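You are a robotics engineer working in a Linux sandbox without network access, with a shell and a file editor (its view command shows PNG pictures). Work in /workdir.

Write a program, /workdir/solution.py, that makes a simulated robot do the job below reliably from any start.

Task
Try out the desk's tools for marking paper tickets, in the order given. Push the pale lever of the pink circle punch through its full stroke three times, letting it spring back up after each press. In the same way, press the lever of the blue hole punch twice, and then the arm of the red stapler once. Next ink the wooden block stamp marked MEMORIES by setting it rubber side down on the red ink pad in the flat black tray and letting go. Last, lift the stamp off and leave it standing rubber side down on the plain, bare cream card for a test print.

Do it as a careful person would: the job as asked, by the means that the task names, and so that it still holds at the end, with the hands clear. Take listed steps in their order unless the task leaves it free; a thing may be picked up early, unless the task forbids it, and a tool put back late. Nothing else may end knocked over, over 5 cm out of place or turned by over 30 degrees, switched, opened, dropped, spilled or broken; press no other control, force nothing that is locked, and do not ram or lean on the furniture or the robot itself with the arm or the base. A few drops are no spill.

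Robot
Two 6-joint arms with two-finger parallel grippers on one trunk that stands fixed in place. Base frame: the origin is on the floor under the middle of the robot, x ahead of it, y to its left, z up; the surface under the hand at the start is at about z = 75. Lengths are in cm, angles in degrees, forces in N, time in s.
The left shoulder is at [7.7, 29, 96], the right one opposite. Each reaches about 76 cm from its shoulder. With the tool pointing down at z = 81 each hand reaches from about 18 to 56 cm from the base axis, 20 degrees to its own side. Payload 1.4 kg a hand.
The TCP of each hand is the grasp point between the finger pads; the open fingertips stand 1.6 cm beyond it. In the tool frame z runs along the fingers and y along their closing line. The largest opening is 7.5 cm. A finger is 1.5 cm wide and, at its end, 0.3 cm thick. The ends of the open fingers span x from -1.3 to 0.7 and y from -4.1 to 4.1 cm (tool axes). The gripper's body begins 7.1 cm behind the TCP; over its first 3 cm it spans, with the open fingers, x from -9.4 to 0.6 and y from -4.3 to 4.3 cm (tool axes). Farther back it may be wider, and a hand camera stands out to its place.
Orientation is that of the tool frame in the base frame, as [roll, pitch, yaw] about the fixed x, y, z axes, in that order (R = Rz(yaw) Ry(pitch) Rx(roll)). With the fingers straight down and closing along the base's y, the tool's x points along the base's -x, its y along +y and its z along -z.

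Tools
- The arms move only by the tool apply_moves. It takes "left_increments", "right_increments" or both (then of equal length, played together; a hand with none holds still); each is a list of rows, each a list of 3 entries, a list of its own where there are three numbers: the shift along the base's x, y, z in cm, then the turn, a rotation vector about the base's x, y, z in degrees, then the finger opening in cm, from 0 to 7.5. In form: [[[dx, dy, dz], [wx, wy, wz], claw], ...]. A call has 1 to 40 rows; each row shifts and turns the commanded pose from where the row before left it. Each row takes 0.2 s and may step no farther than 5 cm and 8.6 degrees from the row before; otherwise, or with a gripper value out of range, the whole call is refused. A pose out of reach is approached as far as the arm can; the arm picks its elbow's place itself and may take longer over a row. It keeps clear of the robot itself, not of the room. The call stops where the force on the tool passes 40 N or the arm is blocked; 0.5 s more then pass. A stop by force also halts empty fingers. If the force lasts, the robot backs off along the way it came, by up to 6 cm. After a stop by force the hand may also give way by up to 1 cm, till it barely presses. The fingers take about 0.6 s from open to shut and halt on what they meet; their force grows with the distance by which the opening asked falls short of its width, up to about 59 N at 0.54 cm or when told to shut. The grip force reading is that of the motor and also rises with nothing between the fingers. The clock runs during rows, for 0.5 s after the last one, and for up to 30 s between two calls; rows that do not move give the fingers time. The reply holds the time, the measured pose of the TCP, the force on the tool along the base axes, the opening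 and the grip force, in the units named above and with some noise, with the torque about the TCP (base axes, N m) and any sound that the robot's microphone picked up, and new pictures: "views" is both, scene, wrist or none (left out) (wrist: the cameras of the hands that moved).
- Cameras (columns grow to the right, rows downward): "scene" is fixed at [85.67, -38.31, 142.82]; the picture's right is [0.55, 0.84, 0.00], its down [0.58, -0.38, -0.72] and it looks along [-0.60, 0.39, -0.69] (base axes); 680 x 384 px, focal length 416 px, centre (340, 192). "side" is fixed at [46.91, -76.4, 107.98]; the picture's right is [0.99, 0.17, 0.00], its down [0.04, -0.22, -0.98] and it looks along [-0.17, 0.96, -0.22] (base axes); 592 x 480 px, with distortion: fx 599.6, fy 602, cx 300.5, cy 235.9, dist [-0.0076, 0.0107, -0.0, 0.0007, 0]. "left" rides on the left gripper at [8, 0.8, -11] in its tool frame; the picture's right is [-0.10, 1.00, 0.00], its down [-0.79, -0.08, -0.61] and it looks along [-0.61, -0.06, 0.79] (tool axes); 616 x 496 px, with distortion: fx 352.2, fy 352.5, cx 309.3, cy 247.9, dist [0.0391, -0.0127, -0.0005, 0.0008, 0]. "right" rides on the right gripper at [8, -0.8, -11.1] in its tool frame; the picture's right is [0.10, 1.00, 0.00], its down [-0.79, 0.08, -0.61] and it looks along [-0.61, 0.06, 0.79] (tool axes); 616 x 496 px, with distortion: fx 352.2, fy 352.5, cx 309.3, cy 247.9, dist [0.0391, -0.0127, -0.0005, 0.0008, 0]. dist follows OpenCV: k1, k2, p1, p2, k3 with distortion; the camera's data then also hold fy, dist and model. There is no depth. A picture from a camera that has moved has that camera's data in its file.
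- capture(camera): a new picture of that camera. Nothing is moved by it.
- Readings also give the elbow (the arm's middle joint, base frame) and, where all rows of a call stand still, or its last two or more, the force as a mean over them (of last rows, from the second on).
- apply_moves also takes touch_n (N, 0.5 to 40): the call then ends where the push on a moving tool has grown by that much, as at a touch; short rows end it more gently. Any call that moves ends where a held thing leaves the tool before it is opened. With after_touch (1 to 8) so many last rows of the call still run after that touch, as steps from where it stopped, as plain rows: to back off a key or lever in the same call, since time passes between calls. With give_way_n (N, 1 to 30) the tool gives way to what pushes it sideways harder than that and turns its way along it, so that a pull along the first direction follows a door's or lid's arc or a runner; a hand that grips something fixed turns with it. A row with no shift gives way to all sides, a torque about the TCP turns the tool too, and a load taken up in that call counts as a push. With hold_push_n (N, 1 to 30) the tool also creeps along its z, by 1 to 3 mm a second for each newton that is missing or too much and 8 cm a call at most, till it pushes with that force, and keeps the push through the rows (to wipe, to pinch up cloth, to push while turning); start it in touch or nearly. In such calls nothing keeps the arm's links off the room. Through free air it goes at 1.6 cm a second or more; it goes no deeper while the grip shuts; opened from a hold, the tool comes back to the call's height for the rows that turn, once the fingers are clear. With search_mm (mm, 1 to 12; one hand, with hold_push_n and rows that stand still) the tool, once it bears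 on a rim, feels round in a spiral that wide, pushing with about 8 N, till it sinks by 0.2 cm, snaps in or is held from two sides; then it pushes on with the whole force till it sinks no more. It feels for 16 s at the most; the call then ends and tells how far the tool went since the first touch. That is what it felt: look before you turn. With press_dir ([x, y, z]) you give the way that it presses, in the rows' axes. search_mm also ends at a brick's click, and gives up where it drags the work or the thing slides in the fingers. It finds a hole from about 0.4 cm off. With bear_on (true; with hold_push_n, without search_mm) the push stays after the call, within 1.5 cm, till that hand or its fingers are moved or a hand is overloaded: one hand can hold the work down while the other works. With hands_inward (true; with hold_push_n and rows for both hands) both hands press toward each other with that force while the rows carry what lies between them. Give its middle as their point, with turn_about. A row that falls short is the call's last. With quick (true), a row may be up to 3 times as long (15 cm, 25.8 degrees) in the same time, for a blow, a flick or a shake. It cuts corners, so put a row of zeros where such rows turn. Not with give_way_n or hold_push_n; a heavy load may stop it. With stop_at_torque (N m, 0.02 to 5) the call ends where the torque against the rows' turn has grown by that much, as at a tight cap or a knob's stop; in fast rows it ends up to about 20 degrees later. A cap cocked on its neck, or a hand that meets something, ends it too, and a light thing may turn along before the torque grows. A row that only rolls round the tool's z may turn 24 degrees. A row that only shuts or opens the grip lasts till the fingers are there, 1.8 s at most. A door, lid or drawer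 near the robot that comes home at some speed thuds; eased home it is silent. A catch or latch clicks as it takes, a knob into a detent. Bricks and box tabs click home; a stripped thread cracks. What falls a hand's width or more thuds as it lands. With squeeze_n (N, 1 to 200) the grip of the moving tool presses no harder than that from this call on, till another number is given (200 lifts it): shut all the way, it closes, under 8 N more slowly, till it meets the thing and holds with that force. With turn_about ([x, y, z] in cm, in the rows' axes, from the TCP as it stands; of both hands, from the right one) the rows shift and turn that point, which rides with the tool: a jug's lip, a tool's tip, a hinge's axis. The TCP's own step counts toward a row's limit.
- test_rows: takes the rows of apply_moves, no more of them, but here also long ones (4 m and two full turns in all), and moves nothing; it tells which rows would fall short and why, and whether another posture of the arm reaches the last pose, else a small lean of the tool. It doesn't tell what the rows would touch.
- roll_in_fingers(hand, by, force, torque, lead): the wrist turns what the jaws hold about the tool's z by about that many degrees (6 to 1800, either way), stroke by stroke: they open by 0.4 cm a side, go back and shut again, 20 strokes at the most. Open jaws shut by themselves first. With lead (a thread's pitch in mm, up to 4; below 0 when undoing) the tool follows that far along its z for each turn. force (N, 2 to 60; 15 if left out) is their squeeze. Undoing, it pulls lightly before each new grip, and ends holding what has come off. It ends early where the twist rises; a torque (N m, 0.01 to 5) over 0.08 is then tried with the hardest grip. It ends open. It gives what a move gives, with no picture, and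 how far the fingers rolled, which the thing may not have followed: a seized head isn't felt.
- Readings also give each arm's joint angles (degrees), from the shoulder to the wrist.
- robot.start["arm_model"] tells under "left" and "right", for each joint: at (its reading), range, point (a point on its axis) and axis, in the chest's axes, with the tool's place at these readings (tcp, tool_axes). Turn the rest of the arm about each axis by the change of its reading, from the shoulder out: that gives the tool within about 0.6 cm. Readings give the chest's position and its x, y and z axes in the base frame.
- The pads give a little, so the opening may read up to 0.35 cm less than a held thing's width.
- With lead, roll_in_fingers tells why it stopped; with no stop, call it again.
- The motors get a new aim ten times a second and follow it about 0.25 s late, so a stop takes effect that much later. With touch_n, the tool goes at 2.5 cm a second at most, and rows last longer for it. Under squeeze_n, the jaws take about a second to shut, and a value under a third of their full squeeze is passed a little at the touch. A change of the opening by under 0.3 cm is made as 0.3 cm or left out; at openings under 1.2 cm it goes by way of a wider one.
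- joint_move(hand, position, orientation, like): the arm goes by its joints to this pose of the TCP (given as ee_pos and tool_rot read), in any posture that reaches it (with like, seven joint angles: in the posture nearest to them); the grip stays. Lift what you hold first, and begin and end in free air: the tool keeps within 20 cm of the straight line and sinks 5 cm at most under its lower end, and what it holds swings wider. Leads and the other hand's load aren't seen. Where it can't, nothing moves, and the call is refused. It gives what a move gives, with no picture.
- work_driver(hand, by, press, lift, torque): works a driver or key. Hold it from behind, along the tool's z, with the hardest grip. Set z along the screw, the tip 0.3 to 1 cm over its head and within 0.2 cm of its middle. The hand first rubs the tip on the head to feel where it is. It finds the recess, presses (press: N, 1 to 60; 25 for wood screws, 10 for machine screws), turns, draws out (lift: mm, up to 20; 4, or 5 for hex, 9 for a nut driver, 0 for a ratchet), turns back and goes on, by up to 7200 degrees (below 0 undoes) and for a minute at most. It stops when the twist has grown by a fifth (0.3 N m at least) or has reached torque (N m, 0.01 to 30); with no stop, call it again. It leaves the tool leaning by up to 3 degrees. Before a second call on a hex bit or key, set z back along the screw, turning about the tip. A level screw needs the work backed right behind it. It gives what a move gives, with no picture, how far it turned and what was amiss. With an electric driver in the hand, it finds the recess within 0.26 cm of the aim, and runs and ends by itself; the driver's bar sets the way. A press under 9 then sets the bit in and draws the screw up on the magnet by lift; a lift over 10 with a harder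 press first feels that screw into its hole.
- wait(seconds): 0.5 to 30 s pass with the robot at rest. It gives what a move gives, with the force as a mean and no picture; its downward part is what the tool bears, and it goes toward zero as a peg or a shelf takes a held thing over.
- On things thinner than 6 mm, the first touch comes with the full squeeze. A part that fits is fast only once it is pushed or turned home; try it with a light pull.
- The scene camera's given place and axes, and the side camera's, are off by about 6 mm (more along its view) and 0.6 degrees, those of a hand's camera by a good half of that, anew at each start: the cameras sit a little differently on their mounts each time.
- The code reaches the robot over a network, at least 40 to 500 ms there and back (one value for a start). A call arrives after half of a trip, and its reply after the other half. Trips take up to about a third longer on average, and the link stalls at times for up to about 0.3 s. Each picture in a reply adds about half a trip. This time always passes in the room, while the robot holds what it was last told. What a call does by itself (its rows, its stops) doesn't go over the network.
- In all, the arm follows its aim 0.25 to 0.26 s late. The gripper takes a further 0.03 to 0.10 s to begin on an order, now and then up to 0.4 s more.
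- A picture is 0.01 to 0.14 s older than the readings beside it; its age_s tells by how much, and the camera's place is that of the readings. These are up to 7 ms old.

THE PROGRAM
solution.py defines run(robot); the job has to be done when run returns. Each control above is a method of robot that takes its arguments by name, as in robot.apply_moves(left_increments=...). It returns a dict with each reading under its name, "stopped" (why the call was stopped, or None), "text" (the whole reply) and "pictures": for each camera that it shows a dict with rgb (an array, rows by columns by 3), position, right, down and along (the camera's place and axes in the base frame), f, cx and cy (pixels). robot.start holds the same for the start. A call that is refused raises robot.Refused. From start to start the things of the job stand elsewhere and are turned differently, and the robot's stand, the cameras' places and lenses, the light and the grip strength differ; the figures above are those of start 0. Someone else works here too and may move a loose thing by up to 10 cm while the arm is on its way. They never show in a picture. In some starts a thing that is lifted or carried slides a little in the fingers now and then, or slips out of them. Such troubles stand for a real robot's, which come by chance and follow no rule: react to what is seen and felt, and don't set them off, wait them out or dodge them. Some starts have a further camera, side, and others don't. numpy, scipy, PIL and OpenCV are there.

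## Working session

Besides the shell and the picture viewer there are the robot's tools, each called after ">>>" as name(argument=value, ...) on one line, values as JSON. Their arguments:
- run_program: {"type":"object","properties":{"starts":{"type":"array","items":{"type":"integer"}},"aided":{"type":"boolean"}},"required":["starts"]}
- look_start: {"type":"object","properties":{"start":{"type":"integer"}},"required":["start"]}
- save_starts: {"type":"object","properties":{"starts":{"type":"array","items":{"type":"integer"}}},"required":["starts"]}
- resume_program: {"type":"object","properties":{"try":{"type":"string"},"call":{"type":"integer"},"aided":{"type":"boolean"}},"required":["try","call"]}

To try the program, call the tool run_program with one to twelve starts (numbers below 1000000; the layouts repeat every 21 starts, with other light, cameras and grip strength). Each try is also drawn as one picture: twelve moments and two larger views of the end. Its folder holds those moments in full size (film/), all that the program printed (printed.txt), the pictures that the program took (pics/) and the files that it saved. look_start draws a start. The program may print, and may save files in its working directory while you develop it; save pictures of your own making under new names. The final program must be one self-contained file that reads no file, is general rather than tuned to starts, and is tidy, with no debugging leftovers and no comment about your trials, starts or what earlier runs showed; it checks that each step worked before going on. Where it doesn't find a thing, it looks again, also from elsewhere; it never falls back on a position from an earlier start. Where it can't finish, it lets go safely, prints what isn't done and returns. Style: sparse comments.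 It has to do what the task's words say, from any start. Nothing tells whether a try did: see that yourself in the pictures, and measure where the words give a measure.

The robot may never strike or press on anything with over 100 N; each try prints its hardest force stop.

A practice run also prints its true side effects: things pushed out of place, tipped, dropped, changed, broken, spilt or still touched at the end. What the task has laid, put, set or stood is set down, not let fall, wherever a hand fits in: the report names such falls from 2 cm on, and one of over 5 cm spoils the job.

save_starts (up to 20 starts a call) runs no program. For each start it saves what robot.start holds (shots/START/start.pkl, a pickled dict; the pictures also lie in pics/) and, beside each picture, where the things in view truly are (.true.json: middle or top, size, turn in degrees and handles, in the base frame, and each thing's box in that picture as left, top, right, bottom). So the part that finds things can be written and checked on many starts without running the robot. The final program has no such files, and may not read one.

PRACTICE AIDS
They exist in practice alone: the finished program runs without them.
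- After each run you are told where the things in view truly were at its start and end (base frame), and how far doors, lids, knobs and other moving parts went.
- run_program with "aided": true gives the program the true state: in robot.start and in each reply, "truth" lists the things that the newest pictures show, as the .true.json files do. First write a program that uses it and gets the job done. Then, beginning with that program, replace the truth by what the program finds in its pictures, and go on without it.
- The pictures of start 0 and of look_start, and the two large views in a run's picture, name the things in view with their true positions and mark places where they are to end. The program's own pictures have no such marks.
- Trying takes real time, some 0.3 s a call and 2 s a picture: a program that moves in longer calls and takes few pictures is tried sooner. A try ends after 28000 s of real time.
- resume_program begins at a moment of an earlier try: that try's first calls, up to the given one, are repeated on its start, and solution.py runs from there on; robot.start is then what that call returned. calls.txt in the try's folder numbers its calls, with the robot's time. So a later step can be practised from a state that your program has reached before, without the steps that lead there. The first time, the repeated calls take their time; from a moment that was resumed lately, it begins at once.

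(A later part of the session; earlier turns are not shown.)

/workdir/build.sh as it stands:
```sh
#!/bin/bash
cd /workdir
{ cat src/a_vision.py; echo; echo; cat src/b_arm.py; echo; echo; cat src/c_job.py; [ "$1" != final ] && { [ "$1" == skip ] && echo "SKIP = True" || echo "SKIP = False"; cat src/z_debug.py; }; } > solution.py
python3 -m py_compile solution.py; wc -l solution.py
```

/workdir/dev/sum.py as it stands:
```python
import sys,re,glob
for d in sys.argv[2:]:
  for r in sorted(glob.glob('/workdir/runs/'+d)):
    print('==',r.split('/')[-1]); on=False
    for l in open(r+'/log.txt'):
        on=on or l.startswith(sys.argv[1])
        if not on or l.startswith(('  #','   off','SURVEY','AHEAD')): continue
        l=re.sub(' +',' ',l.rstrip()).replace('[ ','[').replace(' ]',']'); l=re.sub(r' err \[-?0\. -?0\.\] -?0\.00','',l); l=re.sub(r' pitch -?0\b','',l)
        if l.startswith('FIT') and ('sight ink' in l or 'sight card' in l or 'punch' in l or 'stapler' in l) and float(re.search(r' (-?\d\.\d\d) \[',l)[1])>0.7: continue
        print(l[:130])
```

```bash
cd /workdir; python3 dev/sum.py '' '023_*' '024_*' '025_*' | cut -c1-140
```

```text
== 023_start42
GRIP 0.4s left [0. 0.64 2.02] head 24 tilt 50 w6 direct 1.27 handing inf
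FIT 1 sight stamp FALLEN[0 1 0] 0.98 [39.99 42.76 76.5] yaw -69 err [-0.3 -0.8] 0.59
GRIP 0.1s left [0. 0.64 2.02] head 21 tilt 50 w6 direct 1.38 handing inf
FIT 2 sight stamp FALLEN[0 1 0] 0.89 [40.23 43.14 76.5] yaw -69 err [-0.34 -0.63] -0.01
CLOSE left grip [0. 0.64 2.02] head 90 tilt -40 F [0.1, -0.2, 1.2] w 5.9
FIT 3 hold stamp FALLEN[0 1 0] 0.95 [39.97 42.89 79.02] yaw -69
 grip [-0.03 0.66 1.92] head 90 tilt -40
FIT 5 hold stamp 0.96 [45.74 25.86 80.8] yaw 18 pitch 1
 grip [-0.02 0.6 1.51] head 90 tilt -42
DOWN miss -0.26 head 109 tilt -21 room [4.18] leeway 2.6
FIT 6 sight stamp 0.98 [45.85 25.55 76.6] yaw 19
GRIP 0.8s left [-2.1 0. 2.1] head 19 tilt 55 w3 direct 2.37 handing 0.59
FIT 7 sight stamp 0.97 [46.26 26.09 76.6] yaw 19
GRIP 0.8s left [-2.1 0. 2.1] head 19 tilt 55 w3 direct 2.19 handing 0.59
FIT 8 sight stamp 0.92 [46.19 25.99 76.6] yaw 19
CLOSE left grip [-2.1 0. 2.1] head 0 tilt 55 F [-1.2, 1.6, 3.4] w 2.92
FIT 9 hold stamp 0.93 [45.73 26.18 78.53] yaw 19
 grip [-2.1 0.03 2.35] head -1 tilt 55
MEET 0.7s [31. 9. 79.] -90.00000000000001
FIT 10 hold stamp 0.94 [30.97 9.29 79.59] yaw -90
 grip [-1.86 0.02 2.33] head -0 tilt 54
FIT 11 held stamp 0.88 [30.84 11.06 79.11] yaw -89 pitch -1 err [-0.03 0.01] 0.08
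FIT 12 held stamp 0.94 [30.85 10.89 79.11] yaw -89 pitch -1 err [0.53 -0.75] -0.41
CLOSE right grip [2.2 0. 2.1] head -180 tilt 51 F [-1.9, -2.0, 0.3] w 2.92
FIT 13 hold stamp 0.94 [30.8 11.14 79.13] yaw -89 pitch -1
 grip [2.33 0.01 2.11] head -180 tilt 51
FIT 16 hold stamp 0.94 [57.91 -10.09 79.05] yaw -98
 grip [2.56 0. 2.15] head -180 tilt 50
DOWN miss -0.16 head 82 tilt 51 room [1.39] leeway 6.0
FIT 17 sight stamp 0.85 [58.13 -10.62 75.] yaw 82
== 024_start63
GRIP 0.2s left [0.57 0. 2.07] head 22 tilt 55 w3 direct 0.73 handing inf
FIT 1 sight stamp FALLEN[1 0 0] 0.97 [40.39 43.27 78.] yaw -13 pitch 57 err [0.22 -1.81] 0.55
GRIP 0.3s left [0.57 0. 2.07] head 22 tilt 55 w3 direct 0.75 handing inf
FIT 2 sight stamp FALLEN[1 0 0] 0.94 [40.59 43.6 78.] yaw -21 pitch 57 err [-0.87 -0.24] 0.14
CLOSE left grip [0.57 0. 2.07] head 0 tilt -35 F [-1.4, -1.0, 1.9] w 2.9
FIT 3 hold stamp FALLEN[1 0 0] 0.86 [40.68 43.63 80.4] yaw 22 pitch 57
 grip [0.4 0.01 2.25] head -0 tilt -29
FIT 5 hold stamp 0.94 [45.83 25.89 81.12] yaw 48 pitch 13
 grip [0.38 0.04 1.9] head 0 tilt -32
DOWN miss -0.04 head 49 tilt -21 room [4.73] leeway 2.8
FIT 6 sight stamp 0.96 [45.73 25.63 76.6] yaw 48
GRIP 0.9s right [0. 0. 2.1] head 48 tilt 55 w3 direct 0.37 handing inf
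FIT 7 sight stamp 0.87 [45.91 27.27 76.6] yaw 49
GRIP 0.2s right [-0.8 0. 2.1] head 49 tilt 55 w3 direct 0.35 handing inf
FIT 8 sight stamp 0.95 [45.95 26.87 76.6] yaw 49
CLOSE right grip [-0.8 0. 2.1] head 0 tilt 55 F [-4.8, -7.0, 1.2] w 2.9
FIT 9 hold stamp 0.91 [45.84 26.7 79.68] yaw 49 pitch -1
 grip [-0.64 -0.04 1.69] head 0 tilt 55
FIT 12 hold stamp 0.96 [57.43 -10.4 77.94] yaw 83 pitch -4
 grip [-0.48 -0. 2.23] head 0 tilt 54
DOWN miss -0.31 head 83 tilt 51 room [1.67] leeway 5.9
FIT 13 sight stamp 0.77 [57.87 -10.28 75.] yaw 83
== 025_start84
GRIP 0.3s left [-0.34 0. 0.31] head -67 tilt -20 w3 direct 1269.50 handing inf
FIT 1 sight stamp FALLEN[0 0 -1] 0.88 [38.26 43.15 77.5] yaw 111 err [0.63 -0.94] 0.23
GRIP 0.2s left [-0.34 0. 0.31] head 111 tilt -20 w3 direct 1269.50 handing inf
FIT 2 sight stamp FALLEN[0 0 -1] 0.91 [38.34 42.91 77.5] yaw 111 err [0.79 0.04] -0.13
CLOSE left grip [-0.34 0. 0.31] head 0 tilt 160 F [-1.0, -0.3, 2.1] w 2.92
FIT 3 hold stamp FALLEN[0 0 -1] 0.92 [38.11 42.62 79.44] yaw -69
 grip [-0.37 0.01 0.16] head -0 tilt 160
DOWN miss 0.07 head -105 tilt 50 room [3.57] leeway 6.4
SAYS Trying again: the stamp needs a new grip.
GRIP 0.3s left [-0.87 0. 1.75] head -104 tilt -30 w3 direct 0.64 handing inf
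FIT 4 sight stamp FALLEN[-1 0 0] 0.95 [28.76 6.67 78.] yaw -105 pitch -57 err [-0.13 -0.02] -0.47
GRIP 0.3s left [-0.87 0. 1.75] head -105 tilt -30 w3 direct 0.64 handing inf
FIT 5 sight stamp FALLEN[-1 0 0] 0.96 [28.8 6.38 78.] yaw -97 pitch -57 err [-0.07 0.13] 0.15
CLOSE left grip [-0.87 0. 1.75] head 0 tilt 60 F [-0.9, 0.2, 2.1] w 2.92
FIT 6 hold stamp FALLEN[-1 0 0] 0.95 [28.67 6.55 80.04] yaw 145 pitch -57
 grip [-0.9 -0.03 1.48] head 0 tilt 59
FIT 9 hold stamp 0.93 [45.72 27.25 81.03] yaw 41 pitch -10
 grip [-0.9 -0.02 1.53] head 0 tilt 59
DOWN miss 0.19 head 42 tilt 52 room [2.52] leeway 7.7
FIT 10 sight stamp 0.92 [47.33 27.35 76.6] yaw 40
GRIP 0.8s left [-2.1 0. 2.12] head 40 tilt 45 w3 direct 2.54 handing 0.85
FIT 11 sight stamp 0.94 [47.33 27.38 76.6] yaw 40
GRIP 0.5s left [-2.1 0. 2.12] head 40 tilt 45 w3 direct 2.55 handing 0.85
FIT 12 sight stamp* 0.89 [47.27 27.24 76.6] yaw 40
CLOSE left grip [-2.1 0. 2.12] head 0 tilt 45 F [-0.4, 0.9, 2.8] w 2.9
FIT 13 hold stamp* 0.94 [46.57 27.34 78.87] yaw 41 pitch 5
 grip [-1.84 0.04 1.78] head -0 tilt 40
MEET 0.8s [31. 9. 82.] -90.00000000000001
FIT 14 hold stamp* 0.93 [31.12 9.05 82.48] yaw -91 pitch -1
 grip [-1.77 0.03 1.78] head -0 tilt 41
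FIT 15 held stamp 0.88 [31.12 10.45 81.66] yaw -89 pitch 9 err [0.54 -0.19] 0.15
SAYS Trying again: the stamp has slid in the fingers.
FIT 16 hold stamp* 0.93 [30.7 9.1 85.65] yaw -91 pitch -3
 grip [-1.81 0.03 1.82] head -0 tilt 43
MEET 0.6s [31. 9. 82.] -90.00000000000001
FIT 17 hold stamp* 0.92 [31.04 8.78 82.24] yaw -90 pitch -1
 grip [-1.92 0.03 1.87] head -0 tilt 44
FIT 18 held stamp 0.90 [31.17 10.14 81.76] yaw -89 pitch 11 err [0.53 -0.19] 0.09
SAYS Trying again: the stamp has slid in the fingers.
FIT 19 hold stamp* 0.91 [30.71 9.04 85.3] yaw -90 pitch -3
 grip [-1.95 0.04 1.89] head -0 tilt 45
FIT 22 hold stamp* 0.92 [58.16 -9.89 78.82] yaw -70 pitch -1
 grip [-2. 0.04 1.9] head -0 tilt 46
DOWN miss 0.04 head -70 tilt 48 room [0.78] leeway 1.8
FIT 23 sight stamp 0.83 [57.97 -8.88 75.] yaw 109
```

```bash
cd /workdir; ./build.sh; rm -rf dev/src_bak_025; cp -r src dev/src_bak_025
```

```text
1414 solution.py
```

>>> run_program(starts=[1008,1010,1011,1013,1014,1023,1025,1026])

```text
start 1008: the program ran to its end; ended at 489 s after 246 calls; force stops 1, the hardest at 40 N; side effects: none; picture: runs/026_start1008/film.png
truly, at the start (base frame, cm): punch lever middle [44.5, -5.0, 80.8], turned to -14.0 degrees (shut -14.0, open 0.0); hole punch lever middle [43.0, -22.0, 80.8], turned to -0.0 degrees (shut 0.0, open 16.0); stapler arm middle [42.0, 9.9, 79.1], turned to -0.0 degrees (shut 0.0, open 9.0); rubber stamp middle [32.0, 9.4, 76.2], turned 145.0 degrees; red ink pad middle [45.7, 26.4, 75.8], turned -137.0 degrees; card middle [57.5, -10.5, 75.0], turned 89.0 degrees; punch ram middle [44.0, -5.0, 78.8], slid to 1.22 (shut -0.1, open 1.4); card strip middle [41.2, -7.0, 76.2], turned -90.0 degrees; stapler middle [42.0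, 10.0, 76.6], turned -90.0 degrees; hole punch middle [44.0, -22.0, 76.9], turned -90.0 degrees; circle punch middle [42.8, -5.0, 77.5], turned -90.0 degrees; self-adhesive button middle [62.1, 27.5, 75.4], turned -70.0 degrees; card strip middle [58.0, -36.5, 75.0], turned -93.0 degrees; self-adhesive button middle [66.5, -18.5, 75.3], turned -40.0 degrees; self-adhesive button middle [67.0, -8.5, 75.3], turned -90.0 degrees; self-adhesive button middle [67.5, -13.5, 75.3], turned -65.0 degrees
truly, at the end (base frame, cm): punch lever middle [44.7, -5.0, 80.8], turned to -14.0 degrees (shut -14.0, open 0.0); hole punch lever middle [43.0, -22.0, 80.8], turned to -0.0 degrees (shut 0.0, open 16.0); stapler arm middle [42.0, 9.8, 79.1], turned to -0.0 degrees (shut 0.0, open 9.0); rubber stamp middle [57.8, -11.1, 76.3], turned -98.0 degrees; red ink pad middle [45.7, 26.3, 75.8], turned -137.0 degrees; card middle [57.6, -10.3, 75.0], turned 89.0 degrees; hole punch middle [44.1, -22.0, 76.9], turned -90.0 degrees; card strip middle [58.0, -36.5, 75.0], turned -93.0 degrees; black paper offcut middle [56.6, 58.6, 75.0], its own corners [[52.5, 59.2, 75.0], [55.8, 55.1, 75.0], [60.4, 57.5, 75.0], [57.6, 62.7, 75.0]], 100% lying open; film strip paper middle [59.3, 53.9, 75.0], its own corners [[56.6, 54.8, 75.0], [57.7, 51.6, 75.0], [62.0, 53.1, 75.0], [61.0, 56.3, 75.0]], 100% lying open; paper camera middle [59.3, 56.2, 75.2], its own corners [[57.5, 58.4, 75.2], [56.4, 55.8, 75.2], [61.1, 53.9, 75.2], [62.2, 56.5, 75.3]], 100% lying open; paper pennant middle [59.6, 56.7, 75.2], its own corners [[58.3, 56.7, 75.2], [58.3, 56.5, 75.2], [61.4, 55.5, 75.3], [60.4, 58.1, 75.2]], 100% lying open
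truly, parts that move: punch lever turns from -14 (shut) to 0 (open) degrees: -14 at the start, -14 to 0 on the way, -14 at the end; hole punch lever turns from 0 (shut) to 16 (open) degrees: -0 at the start, -0 to 16 on the way, -0 at the end; stapler arm turns from 0 (shut) to 9 (open) degrees: -0 at the start, -0 to 9 on the way, -0 at the end; punch ram slides from -1 (shut) to 14 (open) mm: 12.2 at the start, -0 to 12.2 on the way, 12.2 at the end
Trying again: the circle punch did not go through its stroke.
Trying again: the stamp has been moved.
Trying again: the stamp has been moved.
Trying again: the stamp has slid in the fingers.

start 1010: the program ran to its end; ended at 368 s after 220 calls; force stops 0; side effects: none; picture: runs/026_start1010/film.png
truly, at the start (base frame, cm): punch lever middle [44.5, -5.0, 80.8], turned to -14.0 degrees (shut -14.0, open 0.0); hole punch lever middle [43.0, -22.0, 80.8], turned to -0.0 degrees (shut 0.0, open 16.0); stapler arm middle [42.0, 9.9, 79.1], turned to -0.0 degrees (shut 0.0, open 9.0); rubber stamp middle [27.1, 27.2, 76.2], turned -20.0 degrees; red ink pad middle [46.9, 34.2, 75.8], turned 81.0 degrees; card middle [58.3, -17.5, 75.0], turned 112.0 degrees; stapler middle [42.0, 10.0, 76.6], turned -90.0 degrees; punch ram middle [44.0, -5.0, 78.8], slid to 1.22 (shut -0.1, open 1.4); card strip middle [41.2, -7.0, 76.2], turned -90.0 degrees; circle punch middle [42.9, -5.0, 77.5], turned -90.0 degrees; hole punch middle [44.0, -22.0, 76.9], turned -90.0 degrees; card strip middle [58.0, -36.5, 75.0], turned -93.0 degrees; self-adhesive button middle [62.1, 27.5, 75.4], turned -70.0 degrees
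truly, at the end (base frame, cm): punch lever middle [44.6, -5.0, 80.8], turned to -14.0 degrees (shut -14.0, open 0.0); hole punch lever middle [43.0, -22.0, 80.8], turned to -0.0 degrees (shut 0.0, open 16.0); stapler arm middle [42.0, 9.8, 79.1], turned to -0.0 degrees (shut 0.0, open 9.0); rubber stamp middle [58.4, -17.8, 76.3], turned -105.0 degrees; red ink pad middle [47.0, 34.1, 75.8], turned 81.0 degrees; card middle [58.5, -17.3, 75.0], turned 112.0 degrees; hole punch middle [44.1, -22.0, 76.9], turned -90.0 degrees; card strip middle [58.0, -36.5, 75.0], turned -93.0 degrees; black paper offcut middle [56.6, 58.6, 75.0], its own corners [[52.5, 59.3, 75.0], [55.8, 55.1, 75.0], [60.4, 57.5, 75.0], [57.6, 62.7, 75.0]], 100% lying open; film strip paper middle [59.3, 54.0, 75.0], its own corners [[56.6, 54.8, 75.0], [57.7, 51.6, 75.0], [62.0, 53.1, 75.0], [61.0, 56.4, 75.0]], 100% lying open; paper camera middle [59.3, 56.2, 75.2], its own corners [[57.5, 58.4, 75.2], [56.4, 55.8, 75.2], [61.1, 54.0, 75.2], [62.2, 56.5, 75.3]], 100% lying open; seat ticket middle [59.2, 61.1, 75.2], its own corners [[58.0, 63.3, 75.2], [58.5, 58.6, 75.2], [60.2, 58.9, 75.2], [60.1, 63.6, 75.2]], 100% lying open; starry paper card middle [58.8, 62.6, 75.1], its own corners [[56.7, 66.1, 75.1], [56.2, 58.6, 75.1], [61.0, 59.1, 75.2], [61.2, 66.6, 75.2]], 100% lying open; white tape roll middle [59.4, 61.8, 75.7], turned -90.0 degrees; paper ticket middle [59.5, 61.9, 75.2], its own corners [[57.6, 62.7, 75.2], [59.5, 59.7, 75.2], [61.4, 61.0, 75.3], [59.4, 64.0, 75.2]], 100% lying open
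truly, parts that move: punch lever turns from -14 (shut) to 0 (open) degrees: -14 at the start, -14 to 0 on the way, -14 at the end; hole punch lever turns from 0 (shut) to 16 (open) degrees: -0 at the start, -0 to 16 on the way, -0 at the end; stapler arm turns from 0 (shut) to 9 (open) degrees: -0 at the start, -0 to 9 on the way, -0 at the end; punch ram slides from -1 (shut) to 14 (open) mm: 12.2 at the start, -0 to 12.2 on the way, 12.2 at the end

start 1011: the program ran to its end; ended at 376 s after 173 calls; force stops 2, the hardest at 40 N; side effects: stamp memories on the floor; stamp memories was dropped, not set down; picture: runs/026_start1011/film.png
truly, at the start (base frame, cm): punch lever middle [49.5, -5.0, 80.8], turned to -14.0 degrees (shut -14.0, open 0.0); hole punch lever middle [48.0, -22.0, 80.8], turned to -0.0 degrees (shut 0.0, open 16.0); stapler arm middle [47.0, 9.8, 79.1], turned to -0.0 degrees (shut 0.0, open 9.0); rubber stamp middle [38.4, 16.5, 76.2], turned -28.0 degrees; red ink pad middle [49.6, 29.5, 75.8], turned -51.0 degrees; card middle [62.5, -4.0, 75.0], turned 80.0 degrees; stapler middle [47.0, 10.0, 76.6], turned -90.0 degrees; punch ram middle [49.0, -5.0, 78.8], slid to 1.22 (shut -0.1, open 1.4); card strip middle [46.2, -7.0, 76.2], turned -90.0 degrees; circle punch middle [47.8, -5.0, 77.5], turned -90.0 degrees; hole punch middle [49.0, -22.0, 76.9], turned -90.0 degrees
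truly, at the end (base frame, cm): punch lever middle [49.6, -5.0, 80.8], turned to -14.0 degrees (shut -14.0, open 0.0); hole punch lever middle [48.0, -22.0, 80.8], turned to -0.0 degrees (shut 0.0, open 16.0); stapler arm middle [47.0, 9.8, 79.1], turned to -0.0 degrees (shut 0.0, open 9.0); red ink pad middle [49.6, 29.5, 75.8], turned -51.0 degrees; card middle [62.5, -4.0, 75.0], turned 80.0 degrees; hole punch middle [49.1, -22.0, 76.9], turned -90.0 degrees
truly, parts that move: punch lever turns from -14 (shut) to 0 (open) degrees: -14 at the start, -14 to 0 on the way, -14 at the end; hole punch lever turns from 0 (shut) to 16 (open) degrees: -0 at the start, -0 to 16 on the way, -0 at the end; stapler arm turns from 0 (shut) to 9 (open) degrees: -0 at the start, -0 to 9 on the way, -0 at the end; punch ram slides from -1 (shut) to 14 (open) mm: 12.2 at the start, -0 to 12.2 on the way, 12.2 at the end
Trying again: the left arm was stopped: stopped in row 1 (left hand): the force on the tool passed its limit at 40 N (the readings are from after the stop); the commanded pose is now the measured one.
Trying again: the stamp is not where it was.
Trying again: no hand can take the stamp to the ink pad.
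Trying again: no hand can take the stamp to the ink pad.
Trying again: no hand can take the stamp to the ink pad.
Trying again: no hand can take the stamp to the ink pad.
Trying again: no hand can take the stamp to the ink pad.
Trying again: no hand can take the stamp to the ink pad.
Stopped: no hand can take the stamp to the ink pad. Not done: inking the stamp, standing the stamp on the card.

start 1013: the program ran to its end; ended at 376 s after 205 calls; force stops 0; side effects: none; picture: runs/026_start1013/film.png
truly, at the start (base frame, cm): punch lever middle [49.5, -5.0, 80.8], turned to -14.0 degrees (shut -14.0, open 0.0); hole punch lever middle [48.0, -22.0, 80.8], turned to -0.0 degrees (shut 0.0, open 16.0); stapler arm middle [47.0, 9.8, 79.1], turned to -0.0 degrees (shut 0.0, open 9.0); rubber stamp middle [31.3, 30.9, 76.2], turned 3.0 degrees; red ink pad middle [41.7, 29.0, 75.8], turned -122.0 degrees; card middle [62.9, -10.9, 75.0], turned 113.0 degrees; stapler middle [47.0, 10.0, 76.6], turned -90.0 degrees; hole punch middle [49.0, -22.0, 76.9], turned -90.0 degrees; punch ram middle [49.0, -5.0, 78.8], slid to 1.22 (shut -0.1, open 1.4); circle punch middle [47.8, -5.0, 77.5], turned -90.0 degrees; card strip middle [46.2, -7.0, 76.2], turned -90.0 degrees; self-adhesive button middle [67.1, 27.5, 75.4], turned -70.0 degrees; card strip middle [63.0, -36.5, 75.0], turned -93.0 degrees
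truly, at the end (base frame, cm): punch lever middle [49.7, -5.0, 80.8], turned to -14.0 degrees (shut -14.0, open 0.0); hole punch lever middle [48.0, -22.0, 80.8], turned to -0.0 degrees (shut 0.0, open 16.0); stapler arm middle [47.0, 9.8, 79.1], turned to -0.0 degrees (shut 0.0, open 9.0); rubber stamp middle [63.0, -10.6, 76.3], turned 75.0 degrees; red ink pad middle [41.9, 28.8, 75.8], turned -121.0 degrees; card middle [63.0, -10.7, 75.0], turned 111.0 degrees; hole punch middle [49.1, -22.0, 76.9], turned -90.0 degrees
truly, parts that move: punch lever turns from -14 (shut) to 0 (open) degrees: -14 at the start, -14 to 0 on the way, -14 at the end; hole punch lever turns from 0 (shut) to 16 (open) degrees: -0 at the start, -0 to 16 on the way, -0 at the end; stapler arm turns from 0 (shut) to 9 (open) degrees: -0 at the start, -0 to 9 on the way, -0 at the end; punch ram slides from -1 (shut) to 14 (open) mm: 12.2 at the start, -0 to 12.2 on the way, 12.2 at the end

start 1014: the program ran to its end; ended at 431 s after 236 calls; force stops 0; side effects: none; picture: runs/026_start1014/film.png
truly, at the start (base frame, cm): punch lever middle [49.5, 0.0, 80.8], turned to -14.0 degrees (shut -14.0, open 0.0); hole punch lever middle [48.0, -17.0, 80.8], turned to -0.0 degrees (shut 0.0, open 16.0); stapler arm middle [47.0, 14.8, 79.1], turned to -0.0 degrees (shut 0.0, open 9.0); rubber stamp middle [30.4, 39.0, 76.2], turned -56.0 degrees; red ink pad middle [49.5, 43.0, 75.8], turned -89.0 degrees; card middle [62.9, -6.1, 75.0], turned 83.0 degrees; stapler middle [47.0, 15.0, 76.6], turned -90.0 degrees; hole punch middle [49.0, -17.0, 76.9], turned -90.0 degrees; punch ram middle [49.0, 0.0, 78.8], slid to 1.22 (shut -0.1, open 1.4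); circle punch middle [47.9, 0.0, 77.5], turned -90.0 degrees; card strip middle [46.2, -2.0, 76.2], turned -90.0 degrees; card strip middle [63.0, -31.5, 75.0], turned -93.0 degrees; self-adhesive button middle [67.1, 32.5, 75.4], turned -70.0 degrees; short piece of twine middle [69.1, 33.7, 75.3]; heart sticker middle [70.3, 30.0, 75.2], turned -90.0 degrees
truly, at the end (base frame, cm): punch lever middle [49.7, -0.1, 80.8], turned to -14.0 degrees (shut -14.0, open 0.0); hole punch lever middle [48.0, -17.0, 80.8], turned to -0.0 degrees (shut 0.0, open 16.0); stapler arm middle [47.0, 14.8, 79.1], turned to -0.0 degrees (shut 0.0, open 9.0); rubber stamp middle [63.0, -6.2, 76.3], turned -110.0 degrees; red ink pad middle [49.4, 43.0, 75.8], turned -89.0 degrees; card middle [63.2, -5.9, 75.0], turned 83.0 degrees; hole punch middle [49.1, -17.0, 76.9], turned -90.0 degrees; stapler middle [47.0, 15.0, 76.6], turned -90.0 degrees
truly, parts that move: punch lever turns from -14 (shut) to 0 (open) degrees: -14 at the start, -14 to 0 on the way, -14 at the end; hole punch lever turns from 0 (shut) to 16 (open) degrees: -0 at the start, -0 to 16 on the way, -0 at the end; stapler arm turns from 0 (shut) to 9 (open) degrees: -0 at the start, -0 to 9 on the way, -0 at the end; punch ram slides from -1 (shut) to 14 (open) mm: 12.2 at the start, -0 to 12.2 on the way, 12.2 at the end
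Trying again: the stapler has been moved.

start 1023: the program ran to its end; ended at 410 s after 224 calls; force stops 1, the hardest at 40 N; side effects: none; picture: runs/026_start1023/film.png
truly, at the start (base frame, cm): punch lever middle [49.5, -10.0, 80.8], turned to -14.0 degrees (shut -14.0, open 0.0); hole punch lever middle [48.0, -27.0, 80.8], turned to -0.0 degrees (shut 0.0, open 16.0); stapler arm middle [47.0, 4.8, 79.1], turned to -0.0 degrees (shut 0.0, open 9.0); rubber stamp middle [36.4, 33.3, 76.2], turned -25.0 degrees; red ink pad middle [51.7, 25.6, 75.8], turned -75.0 degrees; card middle [62.7, -9.3, 75.0], turned 176.0 degrees; stapler middle [47.0, 5.0, 76.6], turned -90.0 degrees; hole punch middle [49.0, -27.0, 76.9], turned -90.0 degrees; punch ram middle [49.0, -10.0, 78.8], slid to 1.22 (shut -0.1, open 1.4); card strip middle [46.2, -12.0, 76.2], turned -90.0 degrees; circle punch middle [47.8, -10.0, 77.5], turned -90.0 degrees; card strip middle [63.0, -41.5, 75.0], turned -93.0 degrees; self-adhesive button middle [67.1, 22.5, 75.4], turned -70.0 degrees
truly, at the end (base frame, cm): punch lever middle [49.5, -10.0, 80.8], turned to -14.0 degrees (shut -14.0, open 0.0); hole punch lever middle [48.0, -27.0, 80.8], turned to -0.0 degrees (shut 0.0, open 16.0); stapler arm middle [47.0, 4.8, 79.1], turned to -0.0 degrees (shut 0.0, open 9.0); rubber stamp middle [63.8, -9.2, 76.3], turned -108.0 degrees; red ink pad middle [51.6, 25.6, 75.8], turned -75.0 degrees; card middle [63.1, -9.0, 75.0], turned 176.0 degrees; hole punch middle [49.1, -27.0, 76.9], turned -90.0 degrees; card strip middle [42.2, -12.2, 76.2], turned -95.0 degrees; black paper offcut middle [61.6, 53.6, 75.0], its own corners [[57.5, 54.2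, 75.0], [60.8, 50.1, 75.0], [65.4, 52.5, 75.0], [62.6, 57.7, 75.0]], 100% lying open; card strip middle [63.0, -41.5, 75.0], turned -93.0 degrees
truly, parts that move: punch lever turns from -14 (shut) to 0 (open) degrees: -14 at the start, -14 to 0 on the way, -14 at the end; hole punch lever turns from 0 (shut) to 16 (open) degrees: -0 at the start, -0 to 16 on the way, -0 at the end; stapler arm turns from 0 (shut) to 9 (open) degrees: -0 at the start, -0 to 9 on the way, -0 at the end; punch ram slides from -1 (shut) to 14 (open) mm: 12.2 at the start, -0 to 12.2 on the way, 12.2 at the end

start 1025: the program ran to its end; ended at 371 s after 213 calls; force stops 0; side effects: none; picture: runs/026_start1025/film.png
truly, at the start (base frame, cm): punch lever middle [44.5, -10.0, 80.8], turned to -14.0 degrees (shut -14.0, open 0.0); hole punch lever middle [43.0, -27.0, 80.8], turned to -0.0 degrees (shut 0.0, open 16.0); stapler arm middle [42.0, 4.9, 79.1], turned to -0.0 degrees (shut 0.0, open 9.0); rubber stamp middle [28.8, 11.3, 76.2], turned -128.0 degrees; red ink pad middle [41.5, 28.9, 75.8], turned -82.0 degrees; card middle [58.2, -10.6, 75.0], turned -26.0 degrees; stapler middle [42.0, 5.0, 76.6], turned -90.0 degrees; hole punch middle [44.0, -27.0, 76.9], turned -90.0 degrees; punch ram middle [44.0, -10.0, 78.8], slid to 1.22 (shut -0.1, open 1.4); card strip middle [41.2, -12.0, 76.2], turned -90.0 degrees; circle punch middle [42.9, -10.0, 77.5], turned -90.0 degrees; card strip middle [58.0, -41.5, 75.0], turned -93.0 degrees
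truly, at the end (base frame, cm): punch lever middle [44.6, -10.0, 80.8], turned to -14.0 degrees (shut -14.0, open 0.0); hole punch lever middle [43.0, -27.0, 80.8], turned to -0.0 degrees (shut 0.0, open 16.0); stapler arm middle [42.0, 4.8, 79.1], turned to -0.0 degrees (shut 0.0, open 9.0); rubber stamp middle [58.5, -10.8, 76.3], turned 79.0 degrees; red ink pad middle [41.4, 28.8, 75.8], turned -81.0 degrees; card middle [58.4, -10.2, 75.0], turned -26.0 degrees; hole punch middle [44.1, -27.0, 76.9], turned -90.0 degrees; card strip middle [58.0, -41.5, 75.0], turned -93.0 degrees; black paper offcut middle [56.6, 53.6, 75.0], its own corners [[52.5, 54.3, 75.0], [55.8, 50.1, 75.0], [60.4, 52.5, 75.0], [57.6, 57.7, 75.0]], 100% lying open; film strip paper middle [59.3, 49.0, 75.0], its own corners [[56.6, 49.8, 75.0], [57.7, 46.6, 75.0], [62.0, 48.1, 75.0], [61.0, 51.4, 75.0]], 100% lying open; paper camera middle [59.3, 51.2, 75.2], its own corners [[57.5, 53.4, 75.2], [56.4, 50.8, 75.2], [61.1, 49.0, 75.2], [62.2, 51.5, 75.3]], 100% lying open; card strip middle [41.3, -12.0, 76.2], turned -90.0 degrees; starry paper card middle [58.8, 57.6, 75.1], its own corners [[56.7, 61.1, 75.1], [56.2, 53.6, 75.1], [61.0, 54.1, 75.2], [61.2, 61.6, 75.2]], 100% lying open; white tape roll middle [59.4, 56.8, 75.7], turned -90.0 degrees; paper ticket middle [59.5, 56.9, 75.2], its own corners [[57.6, 57.7, 75.2], [59.5, 54.7, 75.2], [61.4, 56.0, 75.3], [59.4, 59.0, 75.2]], 100% lying open; punch ram middle [44.1, -10.0, 78.8], slid to 1.22 (shut -0.1, open 1.4)
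truly, parts that move: punch lever turns from -14 (shut) to 0 (open) degrees: -14 at the start, -14 to 0 on the way, -14 at the end; hole punch lever turns from 0 (shut) to 16 (open) degrees: -0 at the start, -0 to 16 on the way, -0 at the end; stapler arm turns from 0 (shut) to 9 (open) degrees: -0 at the start, -0 to 9 on the way, -0 at the end; punch ram slides from -1 (shut) to 14 (open) mm: 12.2 at the start, -0 to 12.2 on the way, 12.2 at the end

start 1026: the program ran to its end; ended at 337 s after 201 calls; force stops 0; side effects: none; picture: runs/026_start1026/film.png
truly, at the start (base frame, cm): punch lever middle [44.5, -10.0, 80.8], turned to -14.0 degrees (shut -14.0, open 0.0); hole punch lever middle [43.0, -27.0, 80.8], turned to -0.0 degrees (shut 0.0, open 16.0); stapler arm middle [42.0, 4.9, 79.1], turned to -0.0 degrees (shut 0.0, open 9.0); rubber stamp middle [40.3, 30.8, 76.2], turned -157.0 degrees; red ink pad middle [43.1, 21.4, 75.8], turned 34.0 degrees; card middle [60.6, -12.2, 75.0], turned 94.0 degrees; stapler middle [42.0, 5.0, 76.6], turned -90.0 degrees; hole punch middle [44.0, -27.0, 76.9], turned -90.0 degrees; punch ram middle [44.0, -10.0, 78.8], slid to 1.22 (shut -0.1, open 1.4); circle punch middle [42.8, -10.0, 77.5], turned -90.0 degrees; card strip middle [41.2, -12.0, 76.2], turned -90.0 degrees; card strip middle [58.0, -41.5, 75.0], turned -93.0 degrees; self-adhesive button middle [62.1, 22.5, 75.4], turned -70.0 degrees; short piece of twine middle [64.1, 23.7, 75.3]; heart sticker middle [65.3, 20.0, 75.2], turned -90.0 degrees; long piece of twine middle [67.8, 11.9, 75.5]
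truly, at the end (base frame, cm): punch lever middle [44.6, -10.0, 80.8], turned to -14.0 degrees (shut -14.0, open 0.0); hole punch lever middle [43.0, -27.0, 80.8], turned to -0.0 degrees (shut 0.0, open 16.0); stapler arm middle [42.0, 4.8, 79.1], turned to -0.0 degrees (shut 0.0, open 9.0); rubber stamp middle [61.0, -12.7, 76.3], turned -107.0 degrees; red ink pad middle [43.1, 21.2, 75.8], turned 34.0 degrees; card middle [60.7, -12.2, 75.0], turned 94.0 degrees; hole punch middle [44.0, -27.0, 76.9], turned -90.0 degrees; black paper offcut middle [56.6, 53.6, 75.0], its own corners [[52.5, 54.2, 75.0], [55.8, 50.1, 75.0], [60.4, 52.5, 75.0], [57.6, 57.7, 75.0]], 100% lying open; card strip middle [58.0, -41.5, 75.0], turned -93.0 degrees; film strip paper middle [59.3, 48.9, 75.0], its own corners [[56.6, 49.8, 75.0], [57.7, 46.6, 75.0], [62.0, 48.1, 75.0], [61.0, 51.3, 75.0]], 100% lying open; paper camera middle [59.3, 51.2, 75.2], its own corners [[57.5, 53.4, 75.2], [56.4, 50.8, 75.2], [61.1, 48.9, 75.2], [62.2, 51.5, 75.3]], 100% lying open; card strip middle [41.3, -12.0, 76.2], turned -90.0 degrees; starry paper card middle [58.8, 57.6, 75.1], its own corners [[56.7, 61.1, 75.1], [56.3, 53.6, 75.1], [61.0, 54.1, 75.2], [61.2, 61.6, 75.2]], 100% lying open; white tape roll middle [59.5, 56.8, 75.7], turned -90.0 degrees; paper ticket middle [59.5, 56.9, 75.2], its own corners [[57.6, 57.7, 75.2], [59.6, 54.7, 75.2], [61.4, 56.0, 75.3], [59.4, 59.0, 75.2]], 100% lying open; punch ram middle [44.1, -10.0, 78.8], slid to 1.22 (shut -0.1, open 1.4)
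truly, parts that move: punch lever turns from -14 (shut) to 0 (open) degrees: -14 at the start, -14 to 0 on the way, -14 at the end; hole punch lever turns from 0 (shut) to 16 (open) degrees: -0 at the start, -0 to 16 on the way, -0 at the end; stapler arm turns from 0 (shut) to 9 (open) degrees: -0 at the start, -0 to 9 on the way, -0 at the end; punch ram slides from -1 (shut) to 14 (open) mm: 12.2 at the start, -0 to 12.2 on the way, 12.2 at the end
```

```bash
cd /workdir; awk '/^AHEAD/{on=1} on' runs/026_start1011/log.txt | cut -c1-230 | head -50
```

```text
AHEAD 3.4s
GRIP 0.1s left [0.   0.   2.16] head -27 tilt 30 w3 direct 0.00 handing inf
  #118 t233 set_fingers<pick<stand_stamp l 4 [0. 0. 0.] p [46.68, 14.53, 85.75] F [-0.37, 0.36, -1.5] w 7.5 stops so far: 1, the hardest at 40 N
  #119 t237 travel<look_from_afar<pick l 16 [-11.58   3.58   0.  ] p [35.4, 18.17, 86.26] F [3.6, 0.6, -0.5] w 7.5 stops so far: 1, the hardest at 40 N
  #121 t0 capture<view<view_past_load left   p None F None w None 
FIT 10 sight stamp 0.96 [38.84 16.77 75.  ] yaw -27 pitch -0 err [ 0.58 -1.06] 0.65
   off [-0.    0.    0.49] [-1.45 -5.01 -0.03] change 1.166940308162598
GRIP 0.1s left [0.   0.   2.16] head -27 tilt 30 w3 direct 0.00 handing inf
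  #122 t241 travel<close_in<pick l 5 [ 3.44 -1.41  0.  ] p [38.85, 16.53, 86.71] F [-0.6, 0.0, 0.9] w 7.5 stops so far: 1, the hardest at 40 N
  #123 t243 steer<travel<close_in l 7 [-0.01  0.23 -6.54] p [38.9, 16.75, 80.31] F [-0.6, -1.3, 1.0] w 7.5 stops so far: 1, the hardest at 40 N
  #125 t0 capture<view<view_past_load left   p None F None w None 
FIT 11 sight stamp* 0.83 [39.16 16.53 75.  ] yaw -26 pitch 0 err [0.5  0.57] 1.04
   off [-0.    0.    1.53] [-0.96 -4.44 -0.05] change 1.1100452770698517
  #126 t248 travel<close_in<pick l 3 [ 0.27 -0.23  0.  ] p [38.92, 16.61, 80.07] F [-1.1, -0.1, 0.9] w 7.5 stops so far: 1, the hardest at 40 N
  #127 t249 steer<travel<close_in l 2 [ 0.24 -0.09 -0.94] p [39.45, 16.4, 79.4] F [-0.7, 0.7, 2.1] w 7.5 stops so far: 1, the hardest at 40 N
  #129 t0 capture<view<view_past_load left   p None F None w None 
FIT 12 sight stamp* 0.85 [39.07 16.39 75.  ] yaw -27 pitch 0 err [0.19 0.08] -0.08
   off [-0.    0.01  1.45] [-0.76 -4.36 -0.05] change 0.18536334265537902
  #130 t254 steer<pick<stand_stamp l 3 [-0.37 -0.01 -1.48] p [39.06, 16.45, 77.87] F [-1.8, 1.5, 2.5] w 7.5 stops so far: 1, the hardest at 40 N
  #131 t256 steer<pick<stand_stamp l 5 [ 0.01 -0.06 -2.16] p [38.8, 16.47, 76.02] F [-4.4, 1.8, 6.4] w 7.49 stops so far: 1, the hardest at 40 N
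  #132 t257 steer<pick<stand_stamp l 2 [ 0.27 -0.08 -0.31] p [38.83, 16.49, 76.01] F [-5.8, 1.5, 9.9] w 7.48 stops so far: 1, the hardest at 40 N
  #133 t258 steer<pick<stand_stamp l 2 [ 0.24 -0.1  -0.3 ] p [38.84, 16.47, 75.99] F [-8.9, 3.4, 14.9] w 7.48 stops so far: 1, the hardest at 40 N
  #134 t259 steer<pick<stand_stamp l 2 [ 0.23 -0.08 -0.28] p [38.85, 16.46, 75.98] F [-11.1, 4.0, 19.7] w 7.48 stops so far: 1, the hardest at 40 N
  #135 t260 set_fingers<close_on<pick l 4 [0. 0. 0.] p [38.81, 16.01, 76.08] F [-8.98, 3.66, 18.62] w 6.75 stops so far: 2, the hardest at 40 N stopped in row 1 (left hand): the force on the tool passed its limit at 40 N (the read
CLOSE left grip [0.   0.   2.16] head 0 tilt 30 F [-0.2, -0.8, 0.7] w 6.75
SAYS Trying again: the left arm was stopped: stopped in row 1 (left hand): the force on the tool passed its limit at 40 N (the readings are from after the stop); the commanded pose is now the measured one.
  #136 t262 steer<rise<draw_back l 5 [0. 0. 4.] p [38.49, 16.51, 79.34] F [-0.8, 0.7, -2.1] w 2.92 stops so far: 2, the hardest at 40 N
  #137 t268 travel<park<draw_back l 26 [-14.9   28.26  16.21] p [24.41, 44.85, 96.27] F [1.1, 0.9, 1.3] w 2.92 stops so far: 2, the hardest at 40 N
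AHEAD 4.0s
GRIP 0.2s left [0.   0.   2.16] head -27 tilt 30 w3 direct 0.00 handing inf
  #138 t274 set_fingers<pick<stand_stamp l 4 [0. 0. 0.] p [24.38, 44.83, 96.26] F [1.47, 0.55, 0.52] w 7.5 heard: thud, thud stops so far: 2, the hardest at 40 N
  #139 t278 travel<look_from_afar<pick l 17 [ 11.49 -27.9    0.  ] p [35.42, 17.1, 96.15] F [-2.4, 1.4, -0.8] w 7.5 stops so far: 2, the hardest at 40 N
  #140 t282 steer<travel<look_from_afar l 12 [  0.45  -0.17 -12.01] p [36.2, 16.69, 84.65] F [0.1, -0.1, 1.5] w 7.5 stops so far: 2, the hardest at 40 N
  #142 t0 capture<view<view_past_load left   p None F None w None 
FIT 13 sight stamp 0.26 [65.6 31.9 76.6] yaw 15 pitch 0 err [0. 0.] 0.00
   off [-0.    0.01  1.45] [-0.76 -4.36 -0.05] change None
SAYS Trying again: the stamp is not where it was.
  #143 t291 travel<park<draw_back l 22 [-12.61  28.08  10.91] p [23.7, 44.79, 94.97] F [1.3, -0.8, -0.5] w 7.5 stops so far: 2, the hardest at 40 N
AHEAD 2.4s
  #144 t0 views<survey<find scene   p None F None w None 
  #145 t0 views<survey<find side   p None F None w None 
  #146 t301 travel<views<survey l 12 [  6.27 -14.81   0.  ] p [29.61, 30.03, 95.11] F [-1.3, 0.3, 0.4] w 7.5 stops so far: 2, the hardest at 40 N
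  #148 t0 capture<view<view_past_load left   p None F None w None 
  #149 t307 travel<views<survey l 16 [  4.36 -20.06   0.  ] p [34.17, 10.1, 95.21] F [-3.6, 3.0, -0.6] w 7.5 stops so far: 2, the hardest at 40 N
  #151 t0 capture<view<view_past_load left   p None F None w None 
  #152 t314 travel<views<survey l 18 [5.8  1.89 0.  ] p [39.85, 11.74, 94.96] F [-3.1, 0.1, -2.3] w 7.5 stops so far: 2, the hardest at 40 N
  #154 t0 capture<view<view_past_load left   p None F None w None 
  #155 t325 travel<views<survey l 40 [-2.13 24.73  0.  ] p [37.93, 36.31, 94.87] F [0.0, -1.4, -0.8] w 7.5 stops so far: 2, the hardest at 40 N
  #156 t327 travel<views<survey l 4 [0.25 1.49 0.  ] p [38.15, 37.83, 94.82] F [3.8, -1.1, 0.5] w 7.5 stops so far: 2, the hardest at 40 N
  #158 t0 capture<view<view_past_load left   p None F None w None 
```

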